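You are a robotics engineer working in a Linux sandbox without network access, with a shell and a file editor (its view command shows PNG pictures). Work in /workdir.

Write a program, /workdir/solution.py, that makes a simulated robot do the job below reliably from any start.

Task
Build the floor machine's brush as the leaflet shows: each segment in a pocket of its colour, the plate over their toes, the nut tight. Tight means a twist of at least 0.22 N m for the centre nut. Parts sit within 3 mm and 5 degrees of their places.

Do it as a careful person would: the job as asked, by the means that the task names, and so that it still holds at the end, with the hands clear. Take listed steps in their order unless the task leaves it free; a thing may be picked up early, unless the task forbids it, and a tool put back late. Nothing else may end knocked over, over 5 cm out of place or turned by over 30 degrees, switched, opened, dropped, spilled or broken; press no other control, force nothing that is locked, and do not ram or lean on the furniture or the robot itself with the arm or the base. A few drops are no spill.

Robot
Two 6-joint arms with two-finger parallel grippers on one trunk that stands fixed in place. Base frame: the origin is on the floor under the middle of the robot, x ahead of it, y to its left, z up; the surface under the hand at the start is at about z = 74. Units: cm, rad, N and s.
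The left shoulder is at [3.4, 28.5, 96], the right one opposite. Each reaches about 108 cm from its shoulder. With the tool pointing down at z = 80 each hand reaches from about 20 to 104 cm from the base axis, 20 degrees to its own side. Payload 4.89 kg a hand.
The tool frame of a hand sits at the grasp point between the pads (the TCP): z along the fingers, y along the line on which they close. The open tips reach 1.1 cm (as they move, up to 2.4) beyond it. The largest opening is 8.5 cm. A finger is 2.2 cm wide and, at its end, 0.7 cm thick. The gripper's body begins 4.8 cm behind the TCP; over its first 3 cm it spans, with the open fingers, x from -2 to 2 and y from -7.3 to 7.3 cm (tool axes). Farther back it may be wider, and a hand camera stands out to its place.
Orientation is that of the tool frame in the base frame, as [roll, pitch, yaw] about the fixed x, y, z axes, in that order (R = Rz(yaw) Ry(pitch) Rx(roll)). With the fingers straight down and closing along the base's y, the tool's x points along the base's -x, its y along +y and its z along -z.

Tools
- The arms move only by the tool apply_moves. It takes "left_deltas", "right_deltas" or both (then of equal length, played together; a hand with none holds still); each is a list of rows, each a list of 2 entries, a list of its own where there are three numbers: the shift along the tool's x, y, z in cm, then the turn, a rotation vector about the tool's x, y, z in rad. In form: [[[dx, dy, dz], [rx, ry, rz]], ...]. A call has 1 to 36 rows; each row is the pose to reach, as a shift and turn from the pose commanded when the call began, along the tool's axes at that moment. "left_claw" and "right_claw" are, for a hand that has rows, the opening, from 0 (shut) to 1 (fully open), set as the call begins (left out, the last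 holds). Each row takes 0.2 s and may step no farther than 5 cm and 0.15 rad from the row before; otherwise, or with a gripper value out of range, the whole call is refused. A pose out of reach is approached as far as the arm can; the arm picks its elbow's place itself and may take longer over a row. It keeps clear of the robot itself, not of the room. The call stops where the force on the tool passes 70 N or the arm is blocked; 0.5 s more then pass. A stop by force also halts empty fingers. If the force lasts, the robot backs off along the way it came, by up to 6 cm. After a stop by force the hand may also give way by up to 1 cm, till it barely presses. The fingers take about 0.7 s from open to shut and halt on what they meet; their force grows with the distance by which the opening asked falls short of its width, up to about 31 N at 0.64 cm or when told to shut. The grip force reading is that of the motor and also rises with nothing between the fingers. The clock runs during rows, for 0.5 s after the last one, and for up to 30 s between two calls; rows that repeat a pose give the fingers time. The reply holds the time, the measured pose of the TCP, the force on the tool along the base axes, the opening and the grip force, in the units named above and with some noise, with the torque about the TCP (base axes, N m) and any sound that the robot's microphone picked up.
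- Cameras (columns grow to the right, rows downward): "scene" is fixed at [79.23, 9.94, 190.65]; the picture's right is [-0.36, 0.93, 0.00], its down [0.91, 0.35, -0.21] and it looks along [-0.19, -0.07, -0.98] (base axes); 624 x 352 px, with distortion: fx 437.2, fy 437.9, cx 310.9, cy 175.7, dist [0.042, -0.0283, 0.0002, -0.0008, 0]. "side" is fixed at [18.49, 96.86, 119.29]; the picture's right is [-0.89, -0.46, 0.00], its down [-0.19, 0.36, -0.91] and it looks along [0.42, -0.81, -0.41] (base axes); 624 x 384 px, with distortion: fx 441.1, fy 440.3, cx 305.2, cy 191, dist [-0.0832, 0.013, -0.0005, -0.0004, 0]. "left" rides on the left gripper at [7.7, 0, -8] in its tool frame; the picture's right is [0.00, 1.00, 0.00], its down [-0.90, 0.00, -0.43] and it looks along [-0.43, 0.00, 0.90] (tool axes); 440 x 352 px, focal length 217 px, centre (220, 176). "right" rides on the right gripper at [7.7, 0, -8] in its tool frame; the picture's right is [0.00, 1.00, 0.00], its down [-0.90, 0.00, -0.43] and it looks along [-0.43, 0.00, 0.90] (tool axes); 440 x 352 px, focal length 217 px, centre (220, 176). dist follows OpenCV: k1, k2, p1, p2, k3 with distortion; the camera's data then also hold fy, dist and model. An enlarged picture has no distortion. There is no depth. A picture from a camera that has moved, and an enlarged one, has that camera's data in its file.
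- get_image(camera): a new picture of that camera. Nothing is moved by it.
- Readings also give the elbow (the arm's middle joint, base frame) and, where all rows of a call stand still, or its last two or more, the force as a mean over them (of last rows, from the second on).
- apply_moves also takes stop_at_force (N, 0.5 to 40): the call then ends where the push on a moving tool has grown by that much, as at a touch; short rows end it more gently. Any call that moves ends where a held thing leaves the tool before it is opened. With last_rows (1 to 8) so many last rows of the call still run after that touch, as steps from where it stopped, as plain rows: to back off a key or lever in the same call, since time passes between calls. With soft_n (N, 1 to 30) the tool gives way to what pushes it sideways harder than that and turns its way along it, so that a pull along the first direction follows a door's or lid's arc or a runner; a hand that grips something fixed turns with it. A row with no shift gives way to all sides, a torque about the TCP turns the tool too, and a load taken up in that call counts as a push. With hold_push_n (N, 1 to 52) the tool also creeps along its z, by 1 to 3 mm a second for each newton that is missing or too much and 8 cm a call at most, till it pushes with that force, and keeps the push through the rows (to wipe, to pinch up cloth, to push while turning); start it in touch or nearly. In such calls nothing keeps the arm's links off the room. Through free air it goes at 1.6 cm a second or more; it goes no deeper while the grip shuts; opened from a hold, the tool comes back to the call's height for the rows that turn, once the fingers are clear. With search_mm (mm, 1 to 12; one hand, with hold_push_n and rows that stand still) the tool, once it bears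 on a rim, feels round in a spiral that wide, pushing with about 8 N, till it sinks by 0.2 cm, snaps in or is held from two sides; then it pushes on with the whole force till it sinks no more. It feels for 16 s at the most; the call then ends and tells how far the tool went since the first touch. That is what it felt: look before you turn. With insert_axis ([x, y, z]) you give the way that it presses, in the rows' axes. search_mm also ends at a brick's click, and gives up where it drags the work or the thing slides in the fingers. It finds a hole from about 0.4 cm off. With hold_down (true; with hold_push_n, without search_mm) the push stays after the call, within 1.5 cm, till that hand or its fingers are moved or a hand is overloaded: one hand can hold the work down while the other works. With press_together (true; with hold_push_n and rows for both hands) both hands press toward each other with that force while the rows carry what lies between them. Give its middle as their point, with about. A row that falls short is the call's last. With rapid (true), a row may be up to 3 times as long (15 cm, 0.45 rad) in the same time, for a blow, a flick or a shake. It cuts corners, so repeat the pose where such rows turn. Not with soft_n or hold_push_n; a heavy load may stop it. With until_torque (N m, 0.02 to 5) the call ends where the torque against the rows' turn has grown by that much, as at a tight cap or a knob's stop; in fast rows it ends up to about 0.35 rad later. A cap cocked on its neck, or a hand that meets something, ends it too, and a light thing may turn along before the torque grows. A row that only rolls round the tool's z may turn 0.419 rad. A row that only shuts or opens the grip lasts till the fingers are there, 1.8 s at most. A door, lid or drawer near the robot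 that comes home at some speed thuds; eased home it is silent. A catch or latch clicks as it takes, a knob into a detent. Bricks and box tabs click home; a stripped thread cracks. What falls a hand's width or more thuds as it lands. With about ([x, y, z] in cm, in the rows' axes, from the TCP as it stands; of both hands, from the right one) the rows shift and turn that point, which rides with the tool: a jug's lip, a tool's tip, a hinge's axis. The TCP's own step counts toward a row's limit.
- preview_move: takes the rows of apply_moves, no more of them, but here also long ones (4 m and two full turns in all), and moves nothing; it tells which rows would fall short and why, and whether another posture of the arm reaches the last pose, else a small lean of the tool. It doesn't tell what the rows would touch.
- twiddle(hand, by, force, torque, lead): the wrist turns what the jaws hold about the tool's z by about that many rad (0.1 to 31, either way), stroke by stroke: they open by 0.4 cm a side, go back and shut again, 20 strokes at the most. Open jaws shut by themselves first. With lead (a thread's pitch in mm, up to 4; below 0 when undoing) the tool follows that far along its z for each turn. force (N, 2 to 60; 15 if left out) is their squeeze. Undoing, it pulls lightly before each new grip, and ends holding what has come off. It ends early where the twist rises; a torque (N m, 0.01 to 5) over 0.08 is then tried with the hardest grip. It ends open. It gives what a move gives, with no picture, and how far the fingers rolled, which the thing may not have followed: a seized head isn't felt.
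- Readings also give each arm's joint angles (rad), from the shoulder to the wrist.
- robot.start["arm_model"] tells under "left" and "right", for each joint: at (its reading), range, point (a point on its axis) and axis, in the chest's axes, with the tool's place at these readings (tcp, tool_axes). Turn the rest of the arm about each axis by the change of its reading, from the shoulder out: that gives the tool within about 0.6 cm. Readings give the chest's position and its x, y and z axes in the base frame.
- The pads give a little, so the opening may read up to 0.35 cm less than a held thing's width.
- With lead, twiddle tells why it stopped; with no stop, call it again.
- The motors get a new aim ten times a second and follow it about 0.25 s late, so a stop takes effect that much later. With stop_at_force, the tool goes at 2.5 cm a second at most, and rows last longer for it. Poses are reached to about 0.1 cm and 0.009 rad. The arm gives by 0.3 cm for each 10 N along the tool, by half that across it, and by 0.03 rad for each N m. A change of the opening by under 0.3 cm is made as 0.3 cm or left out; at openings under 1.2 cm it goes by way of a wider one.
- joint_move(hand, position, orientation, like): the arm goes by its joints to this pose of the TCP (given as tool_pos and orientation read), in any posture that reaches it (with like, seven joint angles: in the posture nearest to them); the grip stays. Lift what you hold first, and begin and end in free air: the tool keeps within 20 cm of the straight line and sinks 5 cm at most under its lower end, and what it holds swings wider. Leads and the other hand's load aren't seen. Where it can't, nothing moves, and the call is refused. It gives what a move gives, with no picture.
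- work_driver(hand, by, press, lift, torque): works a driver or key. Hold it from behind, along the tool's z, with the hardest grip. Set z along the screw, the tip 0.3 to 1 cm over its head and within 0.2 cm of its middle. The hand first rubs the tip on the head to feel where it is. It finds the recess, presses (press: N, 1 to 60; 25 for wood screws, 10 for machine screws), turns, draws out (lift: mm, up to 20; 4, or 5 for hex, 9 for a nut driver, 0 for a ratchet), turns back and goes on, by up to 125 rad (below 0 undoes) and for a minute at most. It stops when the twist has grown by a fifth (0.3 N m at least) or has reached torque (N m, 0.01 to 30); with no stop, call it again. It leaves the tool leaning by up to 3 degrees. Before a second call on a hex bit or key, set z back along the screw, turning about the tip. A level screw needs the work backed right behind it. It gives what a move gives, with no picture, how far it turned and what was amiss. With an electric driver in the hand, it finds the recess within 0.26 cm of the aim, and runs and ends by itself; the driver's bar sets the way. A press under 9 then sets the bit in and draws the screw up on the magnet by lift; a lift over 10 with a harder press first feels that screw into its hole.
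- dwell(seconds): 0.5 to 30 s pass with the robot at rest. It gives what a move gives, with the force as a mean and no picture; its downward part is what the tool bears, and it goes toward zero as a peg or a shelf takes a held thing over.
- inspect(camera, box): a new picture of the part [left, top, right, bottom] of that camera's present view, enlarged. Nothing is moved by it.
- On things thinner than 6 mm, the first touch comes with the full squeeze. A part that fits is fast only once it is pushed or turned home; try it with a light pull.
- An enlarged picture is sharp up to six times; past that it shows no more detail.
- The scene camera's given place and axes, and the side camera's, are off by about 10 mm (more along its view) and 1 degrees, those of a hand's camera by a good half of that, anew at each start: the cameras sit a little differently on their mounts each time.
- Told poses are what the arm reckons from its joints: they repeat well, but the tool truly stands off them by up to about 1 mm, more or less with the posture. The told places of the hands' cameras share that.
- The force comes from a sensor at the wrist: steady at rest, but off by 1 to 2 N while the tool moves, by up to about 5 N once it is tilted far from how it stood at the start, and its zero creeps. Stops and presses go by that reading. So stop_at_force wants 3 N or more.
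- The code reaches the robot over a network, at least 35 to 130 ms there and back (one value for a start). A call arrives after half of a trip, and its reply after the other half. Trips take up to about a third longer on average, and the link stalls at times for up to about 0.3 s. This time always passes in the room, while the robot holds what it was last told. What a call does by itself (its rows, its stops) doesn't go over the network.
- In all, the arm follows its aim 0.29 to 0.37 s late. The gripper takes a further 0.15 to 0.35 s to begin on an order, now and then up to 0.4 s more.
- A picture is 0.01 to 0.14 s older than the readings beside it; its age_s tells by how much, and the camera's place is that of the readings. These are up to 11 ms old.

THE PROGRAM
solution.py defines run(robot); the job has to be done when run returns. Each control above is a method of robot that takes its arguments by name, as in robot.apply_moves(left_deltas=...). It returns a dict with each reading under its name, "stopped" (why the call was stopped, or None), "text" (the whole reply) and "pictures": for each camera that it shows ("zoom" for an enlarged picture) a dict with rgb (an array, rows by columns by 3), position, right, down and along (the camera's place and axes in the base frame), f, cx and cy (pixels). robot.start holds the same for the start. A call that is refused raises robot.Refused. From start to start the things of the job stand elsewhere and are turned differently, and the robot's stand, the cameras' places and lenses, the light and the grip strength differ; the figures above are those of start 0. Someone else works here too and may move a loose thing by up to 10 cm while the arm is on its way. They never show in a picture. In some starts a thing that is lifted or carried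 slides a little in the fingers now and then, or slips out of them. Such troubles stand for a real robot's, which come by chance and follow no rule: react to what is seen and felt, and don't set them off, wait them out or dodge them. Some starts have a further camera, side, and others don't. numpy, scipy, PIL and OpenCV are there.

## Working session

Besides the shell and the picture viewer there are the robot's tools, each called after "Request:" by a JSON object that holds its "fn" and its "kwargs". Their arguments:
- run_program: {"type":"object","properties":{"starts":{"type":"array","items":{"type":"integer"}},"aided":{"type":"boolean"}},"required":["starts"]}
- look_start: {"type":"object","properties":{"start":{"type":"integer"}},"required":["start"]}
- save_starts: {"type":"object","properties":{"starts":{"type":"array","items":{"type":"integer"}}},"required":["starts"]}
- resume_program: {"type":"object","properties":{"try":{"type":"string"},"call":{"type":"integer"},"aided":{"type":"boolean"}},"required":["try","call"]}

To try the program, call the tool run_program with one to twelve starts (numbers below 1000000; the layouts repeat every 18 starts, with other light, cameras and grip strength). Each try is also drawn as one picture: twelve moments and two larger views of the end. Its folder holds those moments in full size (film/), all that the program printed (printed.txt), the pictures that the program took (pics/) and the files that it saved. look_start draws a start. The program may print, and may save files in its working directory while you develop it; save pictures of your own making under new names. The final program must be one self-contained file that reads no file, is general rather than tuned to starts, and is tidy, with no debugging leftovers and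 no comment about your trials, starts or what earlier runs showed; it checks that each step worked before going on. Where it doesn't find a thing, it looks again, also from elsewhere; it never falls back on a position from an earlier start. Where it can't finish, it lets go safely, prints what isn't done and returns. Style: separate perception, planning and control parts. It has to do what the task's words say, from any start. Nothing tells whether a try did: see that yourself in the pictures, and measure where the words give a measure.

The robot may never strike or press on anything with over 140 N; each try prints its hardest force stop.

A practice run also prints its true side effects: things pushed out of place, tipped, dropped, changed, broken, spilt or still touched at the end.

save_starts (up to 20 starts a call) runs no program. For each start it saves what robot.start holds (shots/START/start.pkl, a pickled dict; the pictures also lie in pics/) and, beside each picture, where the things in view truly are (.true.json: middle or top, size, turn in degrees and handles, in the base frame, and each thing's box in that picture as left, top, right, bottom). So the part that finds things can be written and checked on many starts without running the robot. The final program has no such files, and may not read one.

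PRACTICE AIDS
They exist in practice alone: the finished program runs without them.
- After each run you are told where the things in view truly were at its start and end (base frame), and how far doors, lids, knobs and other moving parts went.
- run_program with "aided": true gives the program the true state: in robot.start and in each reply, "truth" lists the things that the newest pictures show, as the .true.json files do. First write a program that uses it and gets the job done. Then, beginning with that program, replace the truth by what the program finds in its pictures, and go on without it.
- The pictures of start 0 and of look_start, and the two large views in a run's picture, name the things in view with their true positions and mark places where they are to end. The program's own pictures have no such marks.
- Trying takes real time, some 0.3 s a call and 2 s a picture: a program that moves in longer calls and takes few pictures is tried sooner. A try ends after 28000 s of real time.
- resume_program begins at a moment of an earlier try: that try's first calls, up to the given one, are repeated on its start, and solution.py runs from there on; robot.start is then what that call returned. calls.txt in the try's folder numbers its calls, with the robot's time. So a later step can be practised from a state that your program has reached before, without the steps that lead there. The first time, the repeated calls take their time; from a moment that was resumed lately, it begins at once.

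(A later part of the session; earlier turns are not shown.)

Request:
{"fn": "run_program", "kwargs": {"starts": [10008,10009,10010,10011,10012,10013,10014,10015,10016,10017,10018,10019], "aided": false}}

```text
start 10008: the program ran to its end; ended at 689 s after 224 calls; force stops 0; side effects: none; picture: runs/039_start10008/film.png
truly, at the start (base frame, cm): brush disc middle [54.9, 7.7, 76.5], turned 3.0 degrees; brush segment middle [75.4, 47.9, 76.5], turned -81.0 degrees; brush segment middle [70.4, 38.9, 76.5], turned 3.0 degrees; brush segment middle [48.3, -31.0, 76.5], turned 60.0 degrees; brush segment middle [73.7, 29.5, 76.5], turned -105.0 degrees; brush segment middle [50.8, -11.4, 76.5], turned -169.0 degrees; brush segment middle [67.8, -43.0, 76.5], turned 119.0 degrees; brush segment middle [56.6, 30.9, 76.5], turned -31.0 degrees; brush segment middle [76.7, -30.8, 76.5], turned -113.0 degrees; clamp plate middle [58.8, 53.2, 74.8], turned 55.0 degrees; centre nut middle [66.2, -16.7, 74.8], turned -38.0 degrees; brush leaflet middle [86.1, -2.6, 87.3], turned -86.0 degrees
truly, at the end (base frame, cm): brush disc middle [54.8, 7.7, 76.5], turned 3.0 degrees; brush segment middle [54.3, 16.2, 78.0], turned 94.0 degrees; brush segment middle [60.5, 14.0, 78.0], turned 48.0 degrees; brush segment middle [55.3, -0.8, 78.0], turned -87.0 degrees; brush segment middle [49.1, 1.3, 78.0], turned -132.0 degrees; brush segment middle [46.3, 7.2, 78.0], turned -177.0 degrees; brush segment middle [48.4, 13.3, 78.0], turned 138.0 degrees; brush segment middle [63.3, 8.1, 78.0], turned 3.0 degrees; brush segment middle [61.2, 2.0, 78.0], turned -42.0 degrees; clamp plate middle [54.8, 7.7, 77.0], turned 78.0 degrees; centre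 nut middle [54.8, 7.7, 78.6], turned -61.0 degrees
truly, parts that move: light switch rocker turns from -7 (shut) to 7 (open) degrees: 7 at the start, 7 to 7 on the way, 7 at the end
The brush is built.

start 10009: the program ran to its end; ended at 793 s after 286 calls; force stops 0; side effects: none; picture: runs/039_start10009/film.png
truly, at the start (base frame, cm): brush disc middle [61.9, -3.7, 76.5], turned 1.0 degrees; brush segment middle [47.2, 18.9, 76.5], turned 76.0 degrees; brush segment middle [89.8, 35.8, 76.5], turned 170.0 degrees; brush segment middle [53.5, -30.5, 76.5], turned -142.0 degrees; brush segment middle [74.1, 21.1, 76.5], turned 180.0 degrees; brush segment middle [68.6, -22.8, 76.5], turned 1.0 degrees; brush segment middle [67.0, -53.3, 76.5], turned 176.0 degrees; brush segment middle [64.3, 28.5, 76.5], turned 96.0 degrees; brush segment middle [71.8, -42.2, 76.5], turned 13.0 degrees; clamp plate middle [88.1, 19.0, 74.8], turned 19.0 degrees; centre nut middle [67.0, -31.3, 74.8], turned 94.0 degrees; brush leaflet middle [91.9, -10.6, 87.3], turned -84.0 degrees
truly, at the end (base frame, cm): brush disc middle [61.9, -3.7, 76.5], turned 1.0 degrees; brush segment middle [53.4, -3.9, 78.0], turned -179.0 degrees; brush segment middle [56.0, -9.9, 78.0], turned -134.0 degrees; brush segment middle [62.1, -12.3, 78.0], turned -89.0 degrees; brush segment middle [55.8, 2.2, 78.0], turned 136.0 degrees; brush segment middle [70.4, -3.6, 78.0], turned 1.0 degrees; brush segment middle [68.1, -9.7, 78.0], turned -44.0 degrees; brush segment middle [61.8, 4.8, 78.0], turned 91.0 degrees; brush segment middle [67.9, 2.4, 78.0], turned 46.0 degrees; clamp plate middle [61.9, -3.7, 77.0], turned 21.0 degrees; centre nut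 middle [61.9, -3.7, 78.6], turned 128.0 degrees
truly, parts that move: light switch rocker turns from -7 (shut) to 7 (open) degrees: 7 at the start, 7 to 7 on the way, 7 at the end
Setback with a red part: it has slid in the fingers
Setback with a blue part: it is not where it was
Setback with a blue part: it has slid in the fingers
Setback with a nut part: it has slid in the fingers
Setback with a nut part: it slipped out of the fingers
The brush is built.

start 10010: the program ran to its end; ended at 738 s after 251 calls; force stops 0; side effects: none; picture: runs/039_start10010/film.png
truly, at the start (base frame, cm): brush disc middle [77.1, 0.4, 76.5], turned -88.0 degrees; brush segment middle [99.5, 26.3, 76.5], turned -111.0 degrees; brush segment middle [87.0, 34.9, 76.5], turned -137.0 degrees; brush segment middle [70.4, -42.1, 76.5], turned -99.0 degrees; brush segment middle [70.2, 45.5, 76.5], turned 83.0 degrees; brush segment middle [61.2, -22.0, 76.5], turned 171.0 degrees; brush segment middle [101.0, -36.0, 76.5], turned 78.0 degrees; brush segment middle [75.3, 33.9, 76.5], turned 25.0 degrees; brush segment middle [82.0, -37.2, 76.5], turned -12.0 degrees; clamp plate middle [70.2, 22.9, 74.8], turned 159.0 degrees; centre nut middle [67.4, -57.5, 74.8], turned -147.0 degrees
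truly, at the end (base frame, cm): brush disc middle [77.0, 0.3, 76.5], turned -87.0 degrees; brush segment middle [85.6, 0.8, 78.0], turned 3.0 degrees; brush segment middle [82.8, 6.6, 78.0], turned 48.0 degrees; brush segment middle [68.5, -0.1, 78.0], turned -177.0 degrees; brush segment middle [70.8, 6.1, 78.0], turned 138.0 degrees; brush segment middle [77.5, -8.2, 78.0], turned -87.0 degrees; brush segment middle [71.3, -6.0, 78.0], turned -132.0 degrees; brush segment middle [76.6, 8.8, 78.0], turned 93.0 degrees; brush segment middle [83.4, -5.4, 78.0], turned -42.0 degrees; clamp plate middle [77.1, 0.3, 77.0], turned 161.0 degrees; centre nut middle [77.0, 0.3, 78.6], turned 140.0 degrees
The brush is built.

start 10011: the program ran to its end; ended at 715 s after 231 calls; force stops 0; side effects: none; picture: runs/039_start10011/film.png
truly, at the start (base frame, cm): brush disc middle [65.5, -9.0, 76.5], turned -90.0 degrees; brush segment middle [57.5, 11.5, 76.5], turned -22.0 degrees; brush segment middle [51.4, 24.4, 76.5], turned 48.0 degrees; brush segment middle [84.6, -41.3, 76.5], turned 26.0 degrees; brush segment middle [62.8, 27.7, 76.5], turned -117.0 degrees; brush segment middle [63.8, -28.4, 76.5], turned 170.0 degrees; brush segment middle [70.8, -44.7, 76.5], turned 90.0 degrees; brush segment middle [79.3, 36.6, 76.5], turned -178.0 degrees; brush segment middle [76.0, -61.4, 76.5], turned 40.0 degrees; clamp plate middle [82.2, 25.6, 74.8], turned -150.0 degrees; centre nut middle [56.3, -42.4, 74.8], turned 50.0 degrees
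truly, at the end (base frame, cm): brush disc middle [65.5, -9.0, 76.5], turned -90.0 degrees; brush segment middle [74.1, -9.1, 78.0], turned 0.0 degrees; brush segment middle [59.5, -15.0, 78.0], turned -135.0 degrees; brush segment middle [65.6, -0.6, 78.0], turned 90.0 degrees; brush segment middle [71.5, -15.0, 78.0], turned -45.0 degrees; brush segment middle [57.1, -9.0, 78.0], turned 180.0 degrees; brush segment middle [59.6, -3.0, 78.0], turned 135.0 degrees; brush segment middle [65.5, -17.5, 78.0], turned -90.0 degrees; brush segment middle [71.6, -3.1, 78.0], turned 45.0 degrees; clamp plate middle [65.5, -9.1, 77.0], turned -157.0 degrees; centre nut middle [65.5, -9.0, 78.6], turned 27.0 degrees
Setback with a blue part: it is not where it was
The brush is built.

start 10012: the program ran to its end; ended at 737 s after 253 calls; force stops 0; side effects: none; picture: runs/039_start10012/film.png
truly, at the start (base frame, cm): brush disc middle [75.5, 6.0, 76.5], turned -90.0 degrees; brush segment middle [82.8, 45.4, 76.5], turned -78.0 degrees; brush segment middle [66.6, 29.9, 76.5], turned 124.0 degrees; brush segment middle [86.1, -14.0, 76.5], turned 145.0 degrees; brush segment middle [94.0, 44.9, 76.5], turned -154.0 degrees; brush segment middle [63.3, -16.6, 76.5], turned 168.0 degrees; brush segment middle [63.2, -38.2, 76.5], turned -85.0 degrees; brush segment middle [67.0, 45.4, 76.5], turned -34.0 degrees; brush segment middle [80.9, -30.4, 76.5], turned 96.0 degrees; clamp plate middle [84.5, 28.7, 74.8], turned 114.0 degrees; centre nut middle [100.1, -21.1, 74.8], turned -179.0 degrees; brush leaflet middle [103.4, 6.0, 87.3], turned -90.0 degrees
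truly, at the end (base frame, cm): brush disc middle [75.7, 5.7, 76.5], turned -91.0 degrees; brush segment middle [84.2, 5.6, 78.0], turned -1.0 degrees; brush segment middle [81.8, 11.7, 78.0], turned 44.0 degrees; brush segment middle [75.6, -2.7, 78.0], turned -91.0 degrees; brush segment middle [81.6, -0.4, 78.0], turned -45.0 degrees; brush segment middle [67.2, 5.9, 78.0], turned 179.0 degrees; brush segment middle [69.6, -0.2, 78.0], turned -136.0 degrees; brush segment middle [75.8, 14.2, 78.0], turned 89.0 degrees; brush segment middle [69.7, 11.8, 78.0], turned 135.0 degrees; clamp plate middle [75.7, 5.8, 77.0], turned 115.0 degrees; centre nut middle [75.7, 5.7, 78.6], turned 164.0 degrees
truly, parts that move: light switch rocker turns from -7 (shut) to 7 (open) degrees: 7 at the start, 7 to 7 on the way, 7 at the end
The brush is built.

start 10013: the program ran to its end; ended at 661 s after 220 calls; force stops 0; side effects: none; picture: runs/039_start10013/film.png
truly, at the start (base frame, cm): brush disc middle [77.8, 5.5, 76.5], turned 81.0 degrees; brush segment middle [75.1, 45.6, 76.5], turned 1.0 degrees; brush segment middle [86.3, 49.8, 76.5], turned -82.0 degrees; brush segment middle [86.7, -30.4, 76.5], turned -31.0 degrees; brush segment middle [67.1, 24.7, 76.5], turned -2.0 degrees; brush segment middle [78.8, -17.5, 76.5], turned 142.0 degrees; brush segment middle [64.5, -26.8, 76.5], turned 104.0 degrees; brush segment middle [76.5, 57.7, 76.5], turned 173.0 degrees; brush segment middle [69.4, -36.6, 76.5], turned 152.0 degrees; clamp plate middle [92.7, 33.6, 74.8], turned 51.0 degrees; centre nut middle [87.9, -20.5, 74.8], turned -52.0 degrees
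truly, at the end (base frame, cm): brush disc middle [77.8, 5.5, 76.5], turned 81.0 degrees; brush segment middle [86.2, 4.1, 78.0], turned -9.0 degrees; brush segment middle [84.7, 10.5, 78.0], turned 36.0 degrees; brush segment middle [69.4, 6.9, 78.0], turned 171.0 degrees; brush segment middle [70.9, 0.5, 78.0], turned -144.0 degrees; brush segment middle [76.5, -2.9, 78.0], turned -99.0 degrees; brush segment middle [72.8, 12.4, 78.0], turned 126.0 degrees; brush segment middle [79.2, 13.9, 78.0], turned 81.0 degrees; brush segment middle [82.8, -1.4, 78.0], turned -54.0 degrees; clamp plate middle [77.7, 5.5, 77.0], turned 28.0 degrees; centre nut middle [77.8, 5.5, 78.6], turned -111.0 degrees
The brush is built.

start 10014: the program ran to its end; ended at 654 s after 219 calls; force stops 0; side effects: none; picture: runs/039_start10014/film.png
truly, at the start (base frame, cm): brush disc middle [56.5, -11.7, 76.5], turned -80.0 degrees; brush segment middle [40.4, 19.9, 76.5], turned -87.0 degrees; brush segment middle [58.3, 24.6, 76.5], turned -15.0 degrees; brush segment middle [74.1, -57.5, 76.5], turned 162.0 degrees; brush segment middle [57.1, 14.1, 76.5], turned -156.0 degrees; brush segment middle [47.3, -35.4, 76.5], turned -113.0 degrees; brush segment middle [55.7, -43.1, 76.5], turned 81.0 degrees; brush segment middle [73.6, 35.2, 76.5], turned -45.0 degrees; brush segment middle [75.1, -38.8, 76.5], turned 74.0 degrees; clamp plate middle [72.3, 12.9, 74.8], turned 90.0 degrees; centre nut middle [68.3, -43.7, 74.8], turned 68.0 degrees; brush leaflet middle [88.4, -9.0, 87.3], turned -90.0 degrees
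truly, at the end (base frame, cm): brush disc middle [56.5, -11.7, 76.5], turned -80.0 degrees; brush segment middle [58.1, -20.0, 78.0], turned -79.0 degrees; brush segment middle [51.7, -18.7, 78.0], turned -125.0 degrees; brush segment middle [55.0, -3.3, 78.0], turned 100.0 degrees; brush segment middle [61.4, -4.6, 78.0], turned 55.0 degrees; brush segment middle [48.2, -13.2, 78.0], turned -170.0 degrees; brush segment middle [63.5, -16.4, 78.0], turned -35.0 degrees; brush segment middle [64.9, -10.1, 78.0], turned 11.0 degrees; brush segment middle [49.5, -6.8, 78.0], turned 145.0 degrees; clamp plate middle [56.6, -11.6, 77.0], turned 91.0 degrees; centre nut middle [56.5, -11.7, 78.6], turned 45.0 degrees
truly, parts that move: light switch rocker turns from -7 (shut) to 7 (open) degrees: 7 at the start, 7 to 7 on the way, 7 at the end
The brush is built.

start 10015: the program ran to its end; ended at 948 s after 348 calls; force stops 0; side effects: none; picture: runs/039_start10015/film.png
truly, at the start (base frame, cm): brush disc middle [75.5, -9.0, 76.5], turned -90.0 degrees; brush segment middle [64.0, 12.5, 76.5], turned 131.0 degrees; brush segment middle [77.5, 20.7, 76.5], turned 123.0 degrees; brush segment middle [78.1, -38.4, 76.5], turned -21.0 degrees; brush segment middle [74.8, 11.3, 76.5], turned -157.0 degrees; brush segment middle [75.0, -29.3, 76.5], turned -142.0 degrees; brush segment middle [88.9, -53.1, 76.5], turned -93.0 degrees; brush segment middle [77.8, 35.0, 76.5], turned -44.0 degrees; brush segment middle [69.3, -47.9, 76.5], turned 65.0 degrees; clamp plate middle [92.9, 21.7, 74.8], turned -132.0 degrees; centre nut middle [87.6, -35.4, 74.8], turned 161.0 degrees
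truly, at the end (base frame, cm): brush disc middle [75.8, -9.2, 76.5], turned -90.0 degrees; brush segment middle [67.3, -9.1, 78.0], turned 179.0 degrees; brush segment middle [81.8, -3.2, 78.0], turned 44.0 degrees; brush segment middle [84.3, -9.3, 78.0], turned -1.0 degrees; brush segment middle [69.7, -15.2, 78.0], turned -136.0 degrees; brush segment middle [75.7, -17.7, 78.0], turned -91.0 degrees; brush segment middle [81.7, -15.2, 78.0], turned -46.0 degrees; brush segment middle [75.9, -0.8, 78.0], turned 90.0 degrees; brush segment middle [69.8, -3.1, 78.0], turned 135.0 degrees; clamp plate middle [75.8, -9.3, 77.0], turned -132.0 degrees; centre nut middle [75.8, -9.2, 78.6], turned 112.0 degrees
Setback with a red part: it would not go into its pocket
Setback with a red part: it slipped out of the fingers
Setback with a blue part: it has slid in the fingers
Setback with a blue part: it slipped out of the fingers
The brush is built.

start 10016: the program ran to its end; ended at 861 s after 294 calls; force stops 0; side effects: none; picture: runs/039_start10016/film.png
truly, at the start (base frame, cm): brush disc middle [59.3, 8.3, 76.5], turned -83.0 degrees; brush segment middle [48.2, 28.8, 76.5], turned -16.0 degrees; brush segment middle [50.2, 42.5, 76.5], turned -155.0 degrees; brush segment middle [45.0, -18.8, 76.5], turned -8.0 degrees; brush segment middle [48.2, 51.8, 76.5], turned -33.0 degrees; brush segment middle [70.5, -13.3, 76.5], turned 139.0 degrees; brush segment middle [68.4, -42.4, 76.5], turned 57.0 degrees; brush segment middle [61.0, 56.8, 76.5], turned 22.0 degrees; brush segment middle [62.5, -29.6, 76.5], turned 98.0 degrees; clamp plate middle [74.5, 39.9, 74.8], turned 90.0 degrees; centre nut middle [84.2, -22.7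, 74.8], turned -91.0 degrees; brush leaflet middle [87.3, 11.5, 87.3], turned -88.0 degrees
truly, at the end (base frame, cm): brush disc middle [59.3, 8.8, 76.5], turned -85.0 degrees; brush segment middle [67.7, 9.5, 78.0], turned 5.0 degrees; brush segment middle [64.8, 15.3, 78.0], turned 50.0 degrees; brush segment middle [60.0, 0.3, 78.0], turned -85.0 degrees; brush segment middle [53.8, 2.3, 78.0], turned -130.0 degrees; brush segment middle [50.9, 8.1, 78.0], turned -175.0 degrees; brush segment middle [65.8, 3.3, 78.0], turned -40.0 degrees; brush segment middle [58.6, 17.3, 78.0], turned 95.0 degrees; brush segment middle [52.8, 14.3, 78.0], turned 140.0 degrees; clamp plate middle [59.3, 8.8, 77.0], turned 90.0 degrees; centre nut middle [59.3, 8.8, 78.6], turned -129.0 degrees
Setback with a red part: it has slid in the fingers
Setback with a red part: it has slid in the fingers
Setback with a red part: it would not go into its pocket
Setback with a blue part: it slipped out of the fingers
The brush is built.

start 10017: the program ran to its end; ended at 666 s after 232 calls; force stops 0; side effects: none; picture: runs/039_start10017/film.png
truly, at the start (base frame, cm): brush disc middle [50.9, -7.0, 76.5], turned 0.0 degrees; brush segment middle [71.6, 7.2, 76.5], turned 1.0 degrees; brush segment middle [75.5, 33.7, 76.5], turned -90.0 degrees; brush segment middle [64.5, -37.0, 76.5], turned -66.0 degrees; brush segment middle [55.6, 17.9, 76.5], turned 149.0 degrees; brush segment middle [71.1, -17.1, 76.5], turned 169.0 degrees; brush segment middle [57.2, -46.1, 76.5], turned -7.0 degrees; brush segment middle [67.5, 41.3, 76.5], turned 15.0 degrees; brush segment middle [84.1, -32.0, 76.5], turned 21.0 degrees; clamp plate middle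 [71.9, 20.1, 74.8], turned -2.0 degrees; centre nut middle [50.3, -31.3, 74.8], turned 35.0 degrees; brush leaflet middle [88.4, -4.0, 87.3], turned -90.0 degrees
truly, at the end (base frame, cm): brush disc middle [50.8, -7.0, 76.5], turned 0.0 degrees; brush segment middle [59.3, -7.0, 78.0], turned 0.0 degrees; brush segment middle [56.9, -1.0, 78.0], turned 45.0 degrees; brush segment middle [42.4, -7.0, 78.0], turned 180.0 degrees; brush segment middle [44.8, -0.9, 78.0], turned 135.0 degrees; brush segment middle [50.9, 1.6, 78.0], turned 90.0 degrees; brush segment middle [44.9, -12.9, 78.0], turned -135.0 degrees; brush segment middle [50.9, -15.5, 78.0], turned -90.0 degrees; brush segment middle [56.9, -13.0, 78.0], turned -45.0 degrees; clamp plate middle [50.8, -7.0, 77.0], turned -2.0 degrees; centre nut middle [50.8, -7.0, 78.6], turned -36.0 degrees
truly, parts that move: light switch rocker turns from -7 (shut) to 7 (open) degrees: 7 at the start, 7 to 7 on the way, 7 at the end
Setback with a red part: it has slid in the fingers
The brush is built.

start 10018: the program ran to its end; ended at 879 s after 308 calls; force stops 0; side effects: none; picture: runs/039_start10018/film.png
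truly, at the start (base frame, cm): brush disc middle [70.9, 7.0, 76.5], turned 82.0 degrees; brush segment middle [75.6, 43.3, 76.5], turned 100.0 degrees; brush segment middle [53.0, 38.5, 76.5], turned -68.0 degrees; brush segment middle [89.8, -38.1, 76.5], turned -89.0 degrees; brush segment middle [77.5, 32.3, 76.5], turned 80.0 degrees; brush segment middle [66.2, -36.1, 76.5], turned -158.0 degrees; brush segment middle [76.3, -20.7, 76.5], turned -61.0 degrees; brush segment middle [69.3, 44.7, 76.5], turned 91.0 degrees; brush segment middle [99.0, -24.9, 76.5], turned -109.0 degrees; clamp plate middle [96.8, 40.2, 74.8], turned 116.0 degrees; centre nut middle [88.5, -13.5, 74.8], turned 61.0 degrees
truly, at the end (base frame, cm): brush disc middle [70.9, 6.9, 76.5], turned 82.0 degrees; brush segment middle [69.7, -1.5, 78.0], turned -98.0 degrees; brush segment middle [77.7, 12.1, 78.0], turned 37.0 degrees; brush segment middle [72.1, 15.4, 78.0], turned 82.0 degrees; brush segment middle [64.1, 1.8, 78.0], turned -143.0 degrees; brush segment middle [62.5, 8.1, 78.0], turned 172.0 degrees; brush segment middle [76.0, 0.1, 78.0], turned -53.0 degrees; brush segment middle [79.3, 5.8, 78.0], turned -8.0 degrees; brush segment middle [65.8, 13.8, 78.0], turned 127.0 degrees; clamp plate middle [70.8, 6.9, 77.0], turned 117.0 degrees; centre nut middle [70.9, 6.9, 78.6], turned 15.0 degrees
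truly, parts that move: light switch rocker turns from -7 (shut) to 7 (open) degrees: 7 at the start, 7 to 7 on the way, 7 at the end
Setback with a blue part: it has slid in the fingers
Setback with a blue part: it slipped out of the fingers
Setback with a blue part: it has slid in the fingers
Setback with a blue part: it has slid in the fingers
Setback with a blue part: it has slid in the fingers
Setback with a blue part: it is not where it was
The brush is built.

start 10019: the program ran to its end; ended at 678 s after 236 calls; force stops 0; side effects: none; picture: runs/039_start10019/film.png
truly, at the start (base frame, cm): brush disc middle [64.7, -22.5, 76.5], turned -92.0 degrees; brush segment middle [66.8, 0.1, 76.5], turned 135.0 degrees; brush segment middle [62.8, 20.9, 76.5], turned 64.0 degrees; brush segment middle [63.8, -60.3, 76.5], turned 40.0 degrees; brush segment middle [71.3, 40.7, 76.5], turned 19.0 degrees; brush segment middle [78.0, -44.8, 76.5], turned -43.0 degrees; brush segment middle [66.3, -51.9, 76.5], turned -8.0 degrees; brush segment middle [70.1, 26.7, 76.5], turned -94.0 degrees; brush segment middle [66.2, -42.9, 76.5], turned -25.0 degrees; clamp plate middle [80.7, 19.7, 74.8], turned 147.0 degrees; centre nut middle [51.1, -48.4, 74.8], turned 172.0 degrees; brush leaflet middle [91.3, -11.0, 87.3], turned -91.0 degrees
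truly, at the end (base frame, cm): brush disc middle [64.6, -22.5, 76.5], turned -91.0 degrees; brush segment middle [73.1, -22.7, 78.0], turned -1.0 degrees; brush segment middle [70.7, -16.6, 78.0], turned 44.0 degrees; brush segment middle [56.1, -22.3, 78.0], turned 179.0 degrees; brush segment middle [58.5, -28.5, 78.0], turned -136.0 degrees; brush segment middle [64.5, -31.0, 78.0], turned -91.0 degrees; brush segment middle [58.7, -16.4, 78.0], turned 134.0 degrees; brush segment middle [64.8, -14.0, 78.0], turned 89.0 degrees; brush segment middle [70.5, -28.7, 78.0], turned -46.0 degrees; clamp plate middle [64.6, -22.5, 77.0], turned 148.0 degrees; centre nut middle [64.6, -22.5, 78.6], turned 74.0 degrees
Setback with a red part: it is not where it was
The brush is built.
```

```bash
cd /workdir && cp solution.py dev/solution_039.py && rm -rf src_039 && cp -r src src_039 && python dev/t_end.py 039; cat dev/t_end.py; ls runs/039_start10015 runs/039_start10015/film
```

```text
(400, 640, 3)
import cv2,glob,sys,numpy as np
tiles=[]
for d in sorted(glob.glob(f'runs/{sys.argv[1]}_start*')):
    fs=sorted(glob.glob(d+'/film/*.png')); a,b=cv2.imread(fs[0]),cv2.imread(fs[-1])
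    def sat(im):
        f=np.log(im.astype(np.float32)+8); return ((f[...,2]-f[...,1]>0.6)|(f[...,0]-f[...,2]>0.6)).astype(np.float32)
    m=cv2.blur(sat(b)*(1-cv2.dilate(sat(a),np.ones((3,3)))),(91,91)); m=cv2.GaussianBlur(m,(0,0),12)
    y,x=np.unravel_index(m.argmax(),m.shape); r=70
    def crop(im):
        p=cv2.copyMakeBorder(im,r,r,r,r,cv2.BORDER_CONSTANT)[y:y+2*r,x:x+2*r].astype(np.float32)
        return cv2.resize(np.uint8(np.clip(p*125/np.median(p[...,1]),0,255)),(230,230),interpolation=cv2.INTER_CUBIC)
    t=np.hstack([crop(a),crop(b)]); cv2.putText(t,d.split('start')[1],(3,16),0,0.55,(0,255,255),2); tiles.append(np.pad(t,((2,2),(4,4),(0,0))))
while len(tiles)%3: tiles.append(tiles[0]*0)
cv2.imwrite('view/ends.png',np.vstack([np.hstack(tiles[i:i+3]) for i in range(0,len(tiles),3)])); print(a.shape)
runs/039_start10015:
calls.txt
film
film.png
pics
printed.txt
solution.py

runs/039_start10015/film:
00_0s.png
01_39s.png
02_66s.png
03_103s.png
04_156s.png
05_204s.png
06_293s.png
07_365s.png
08_507s.png
09_701s.png
10_806s.png
11_948s.png
```

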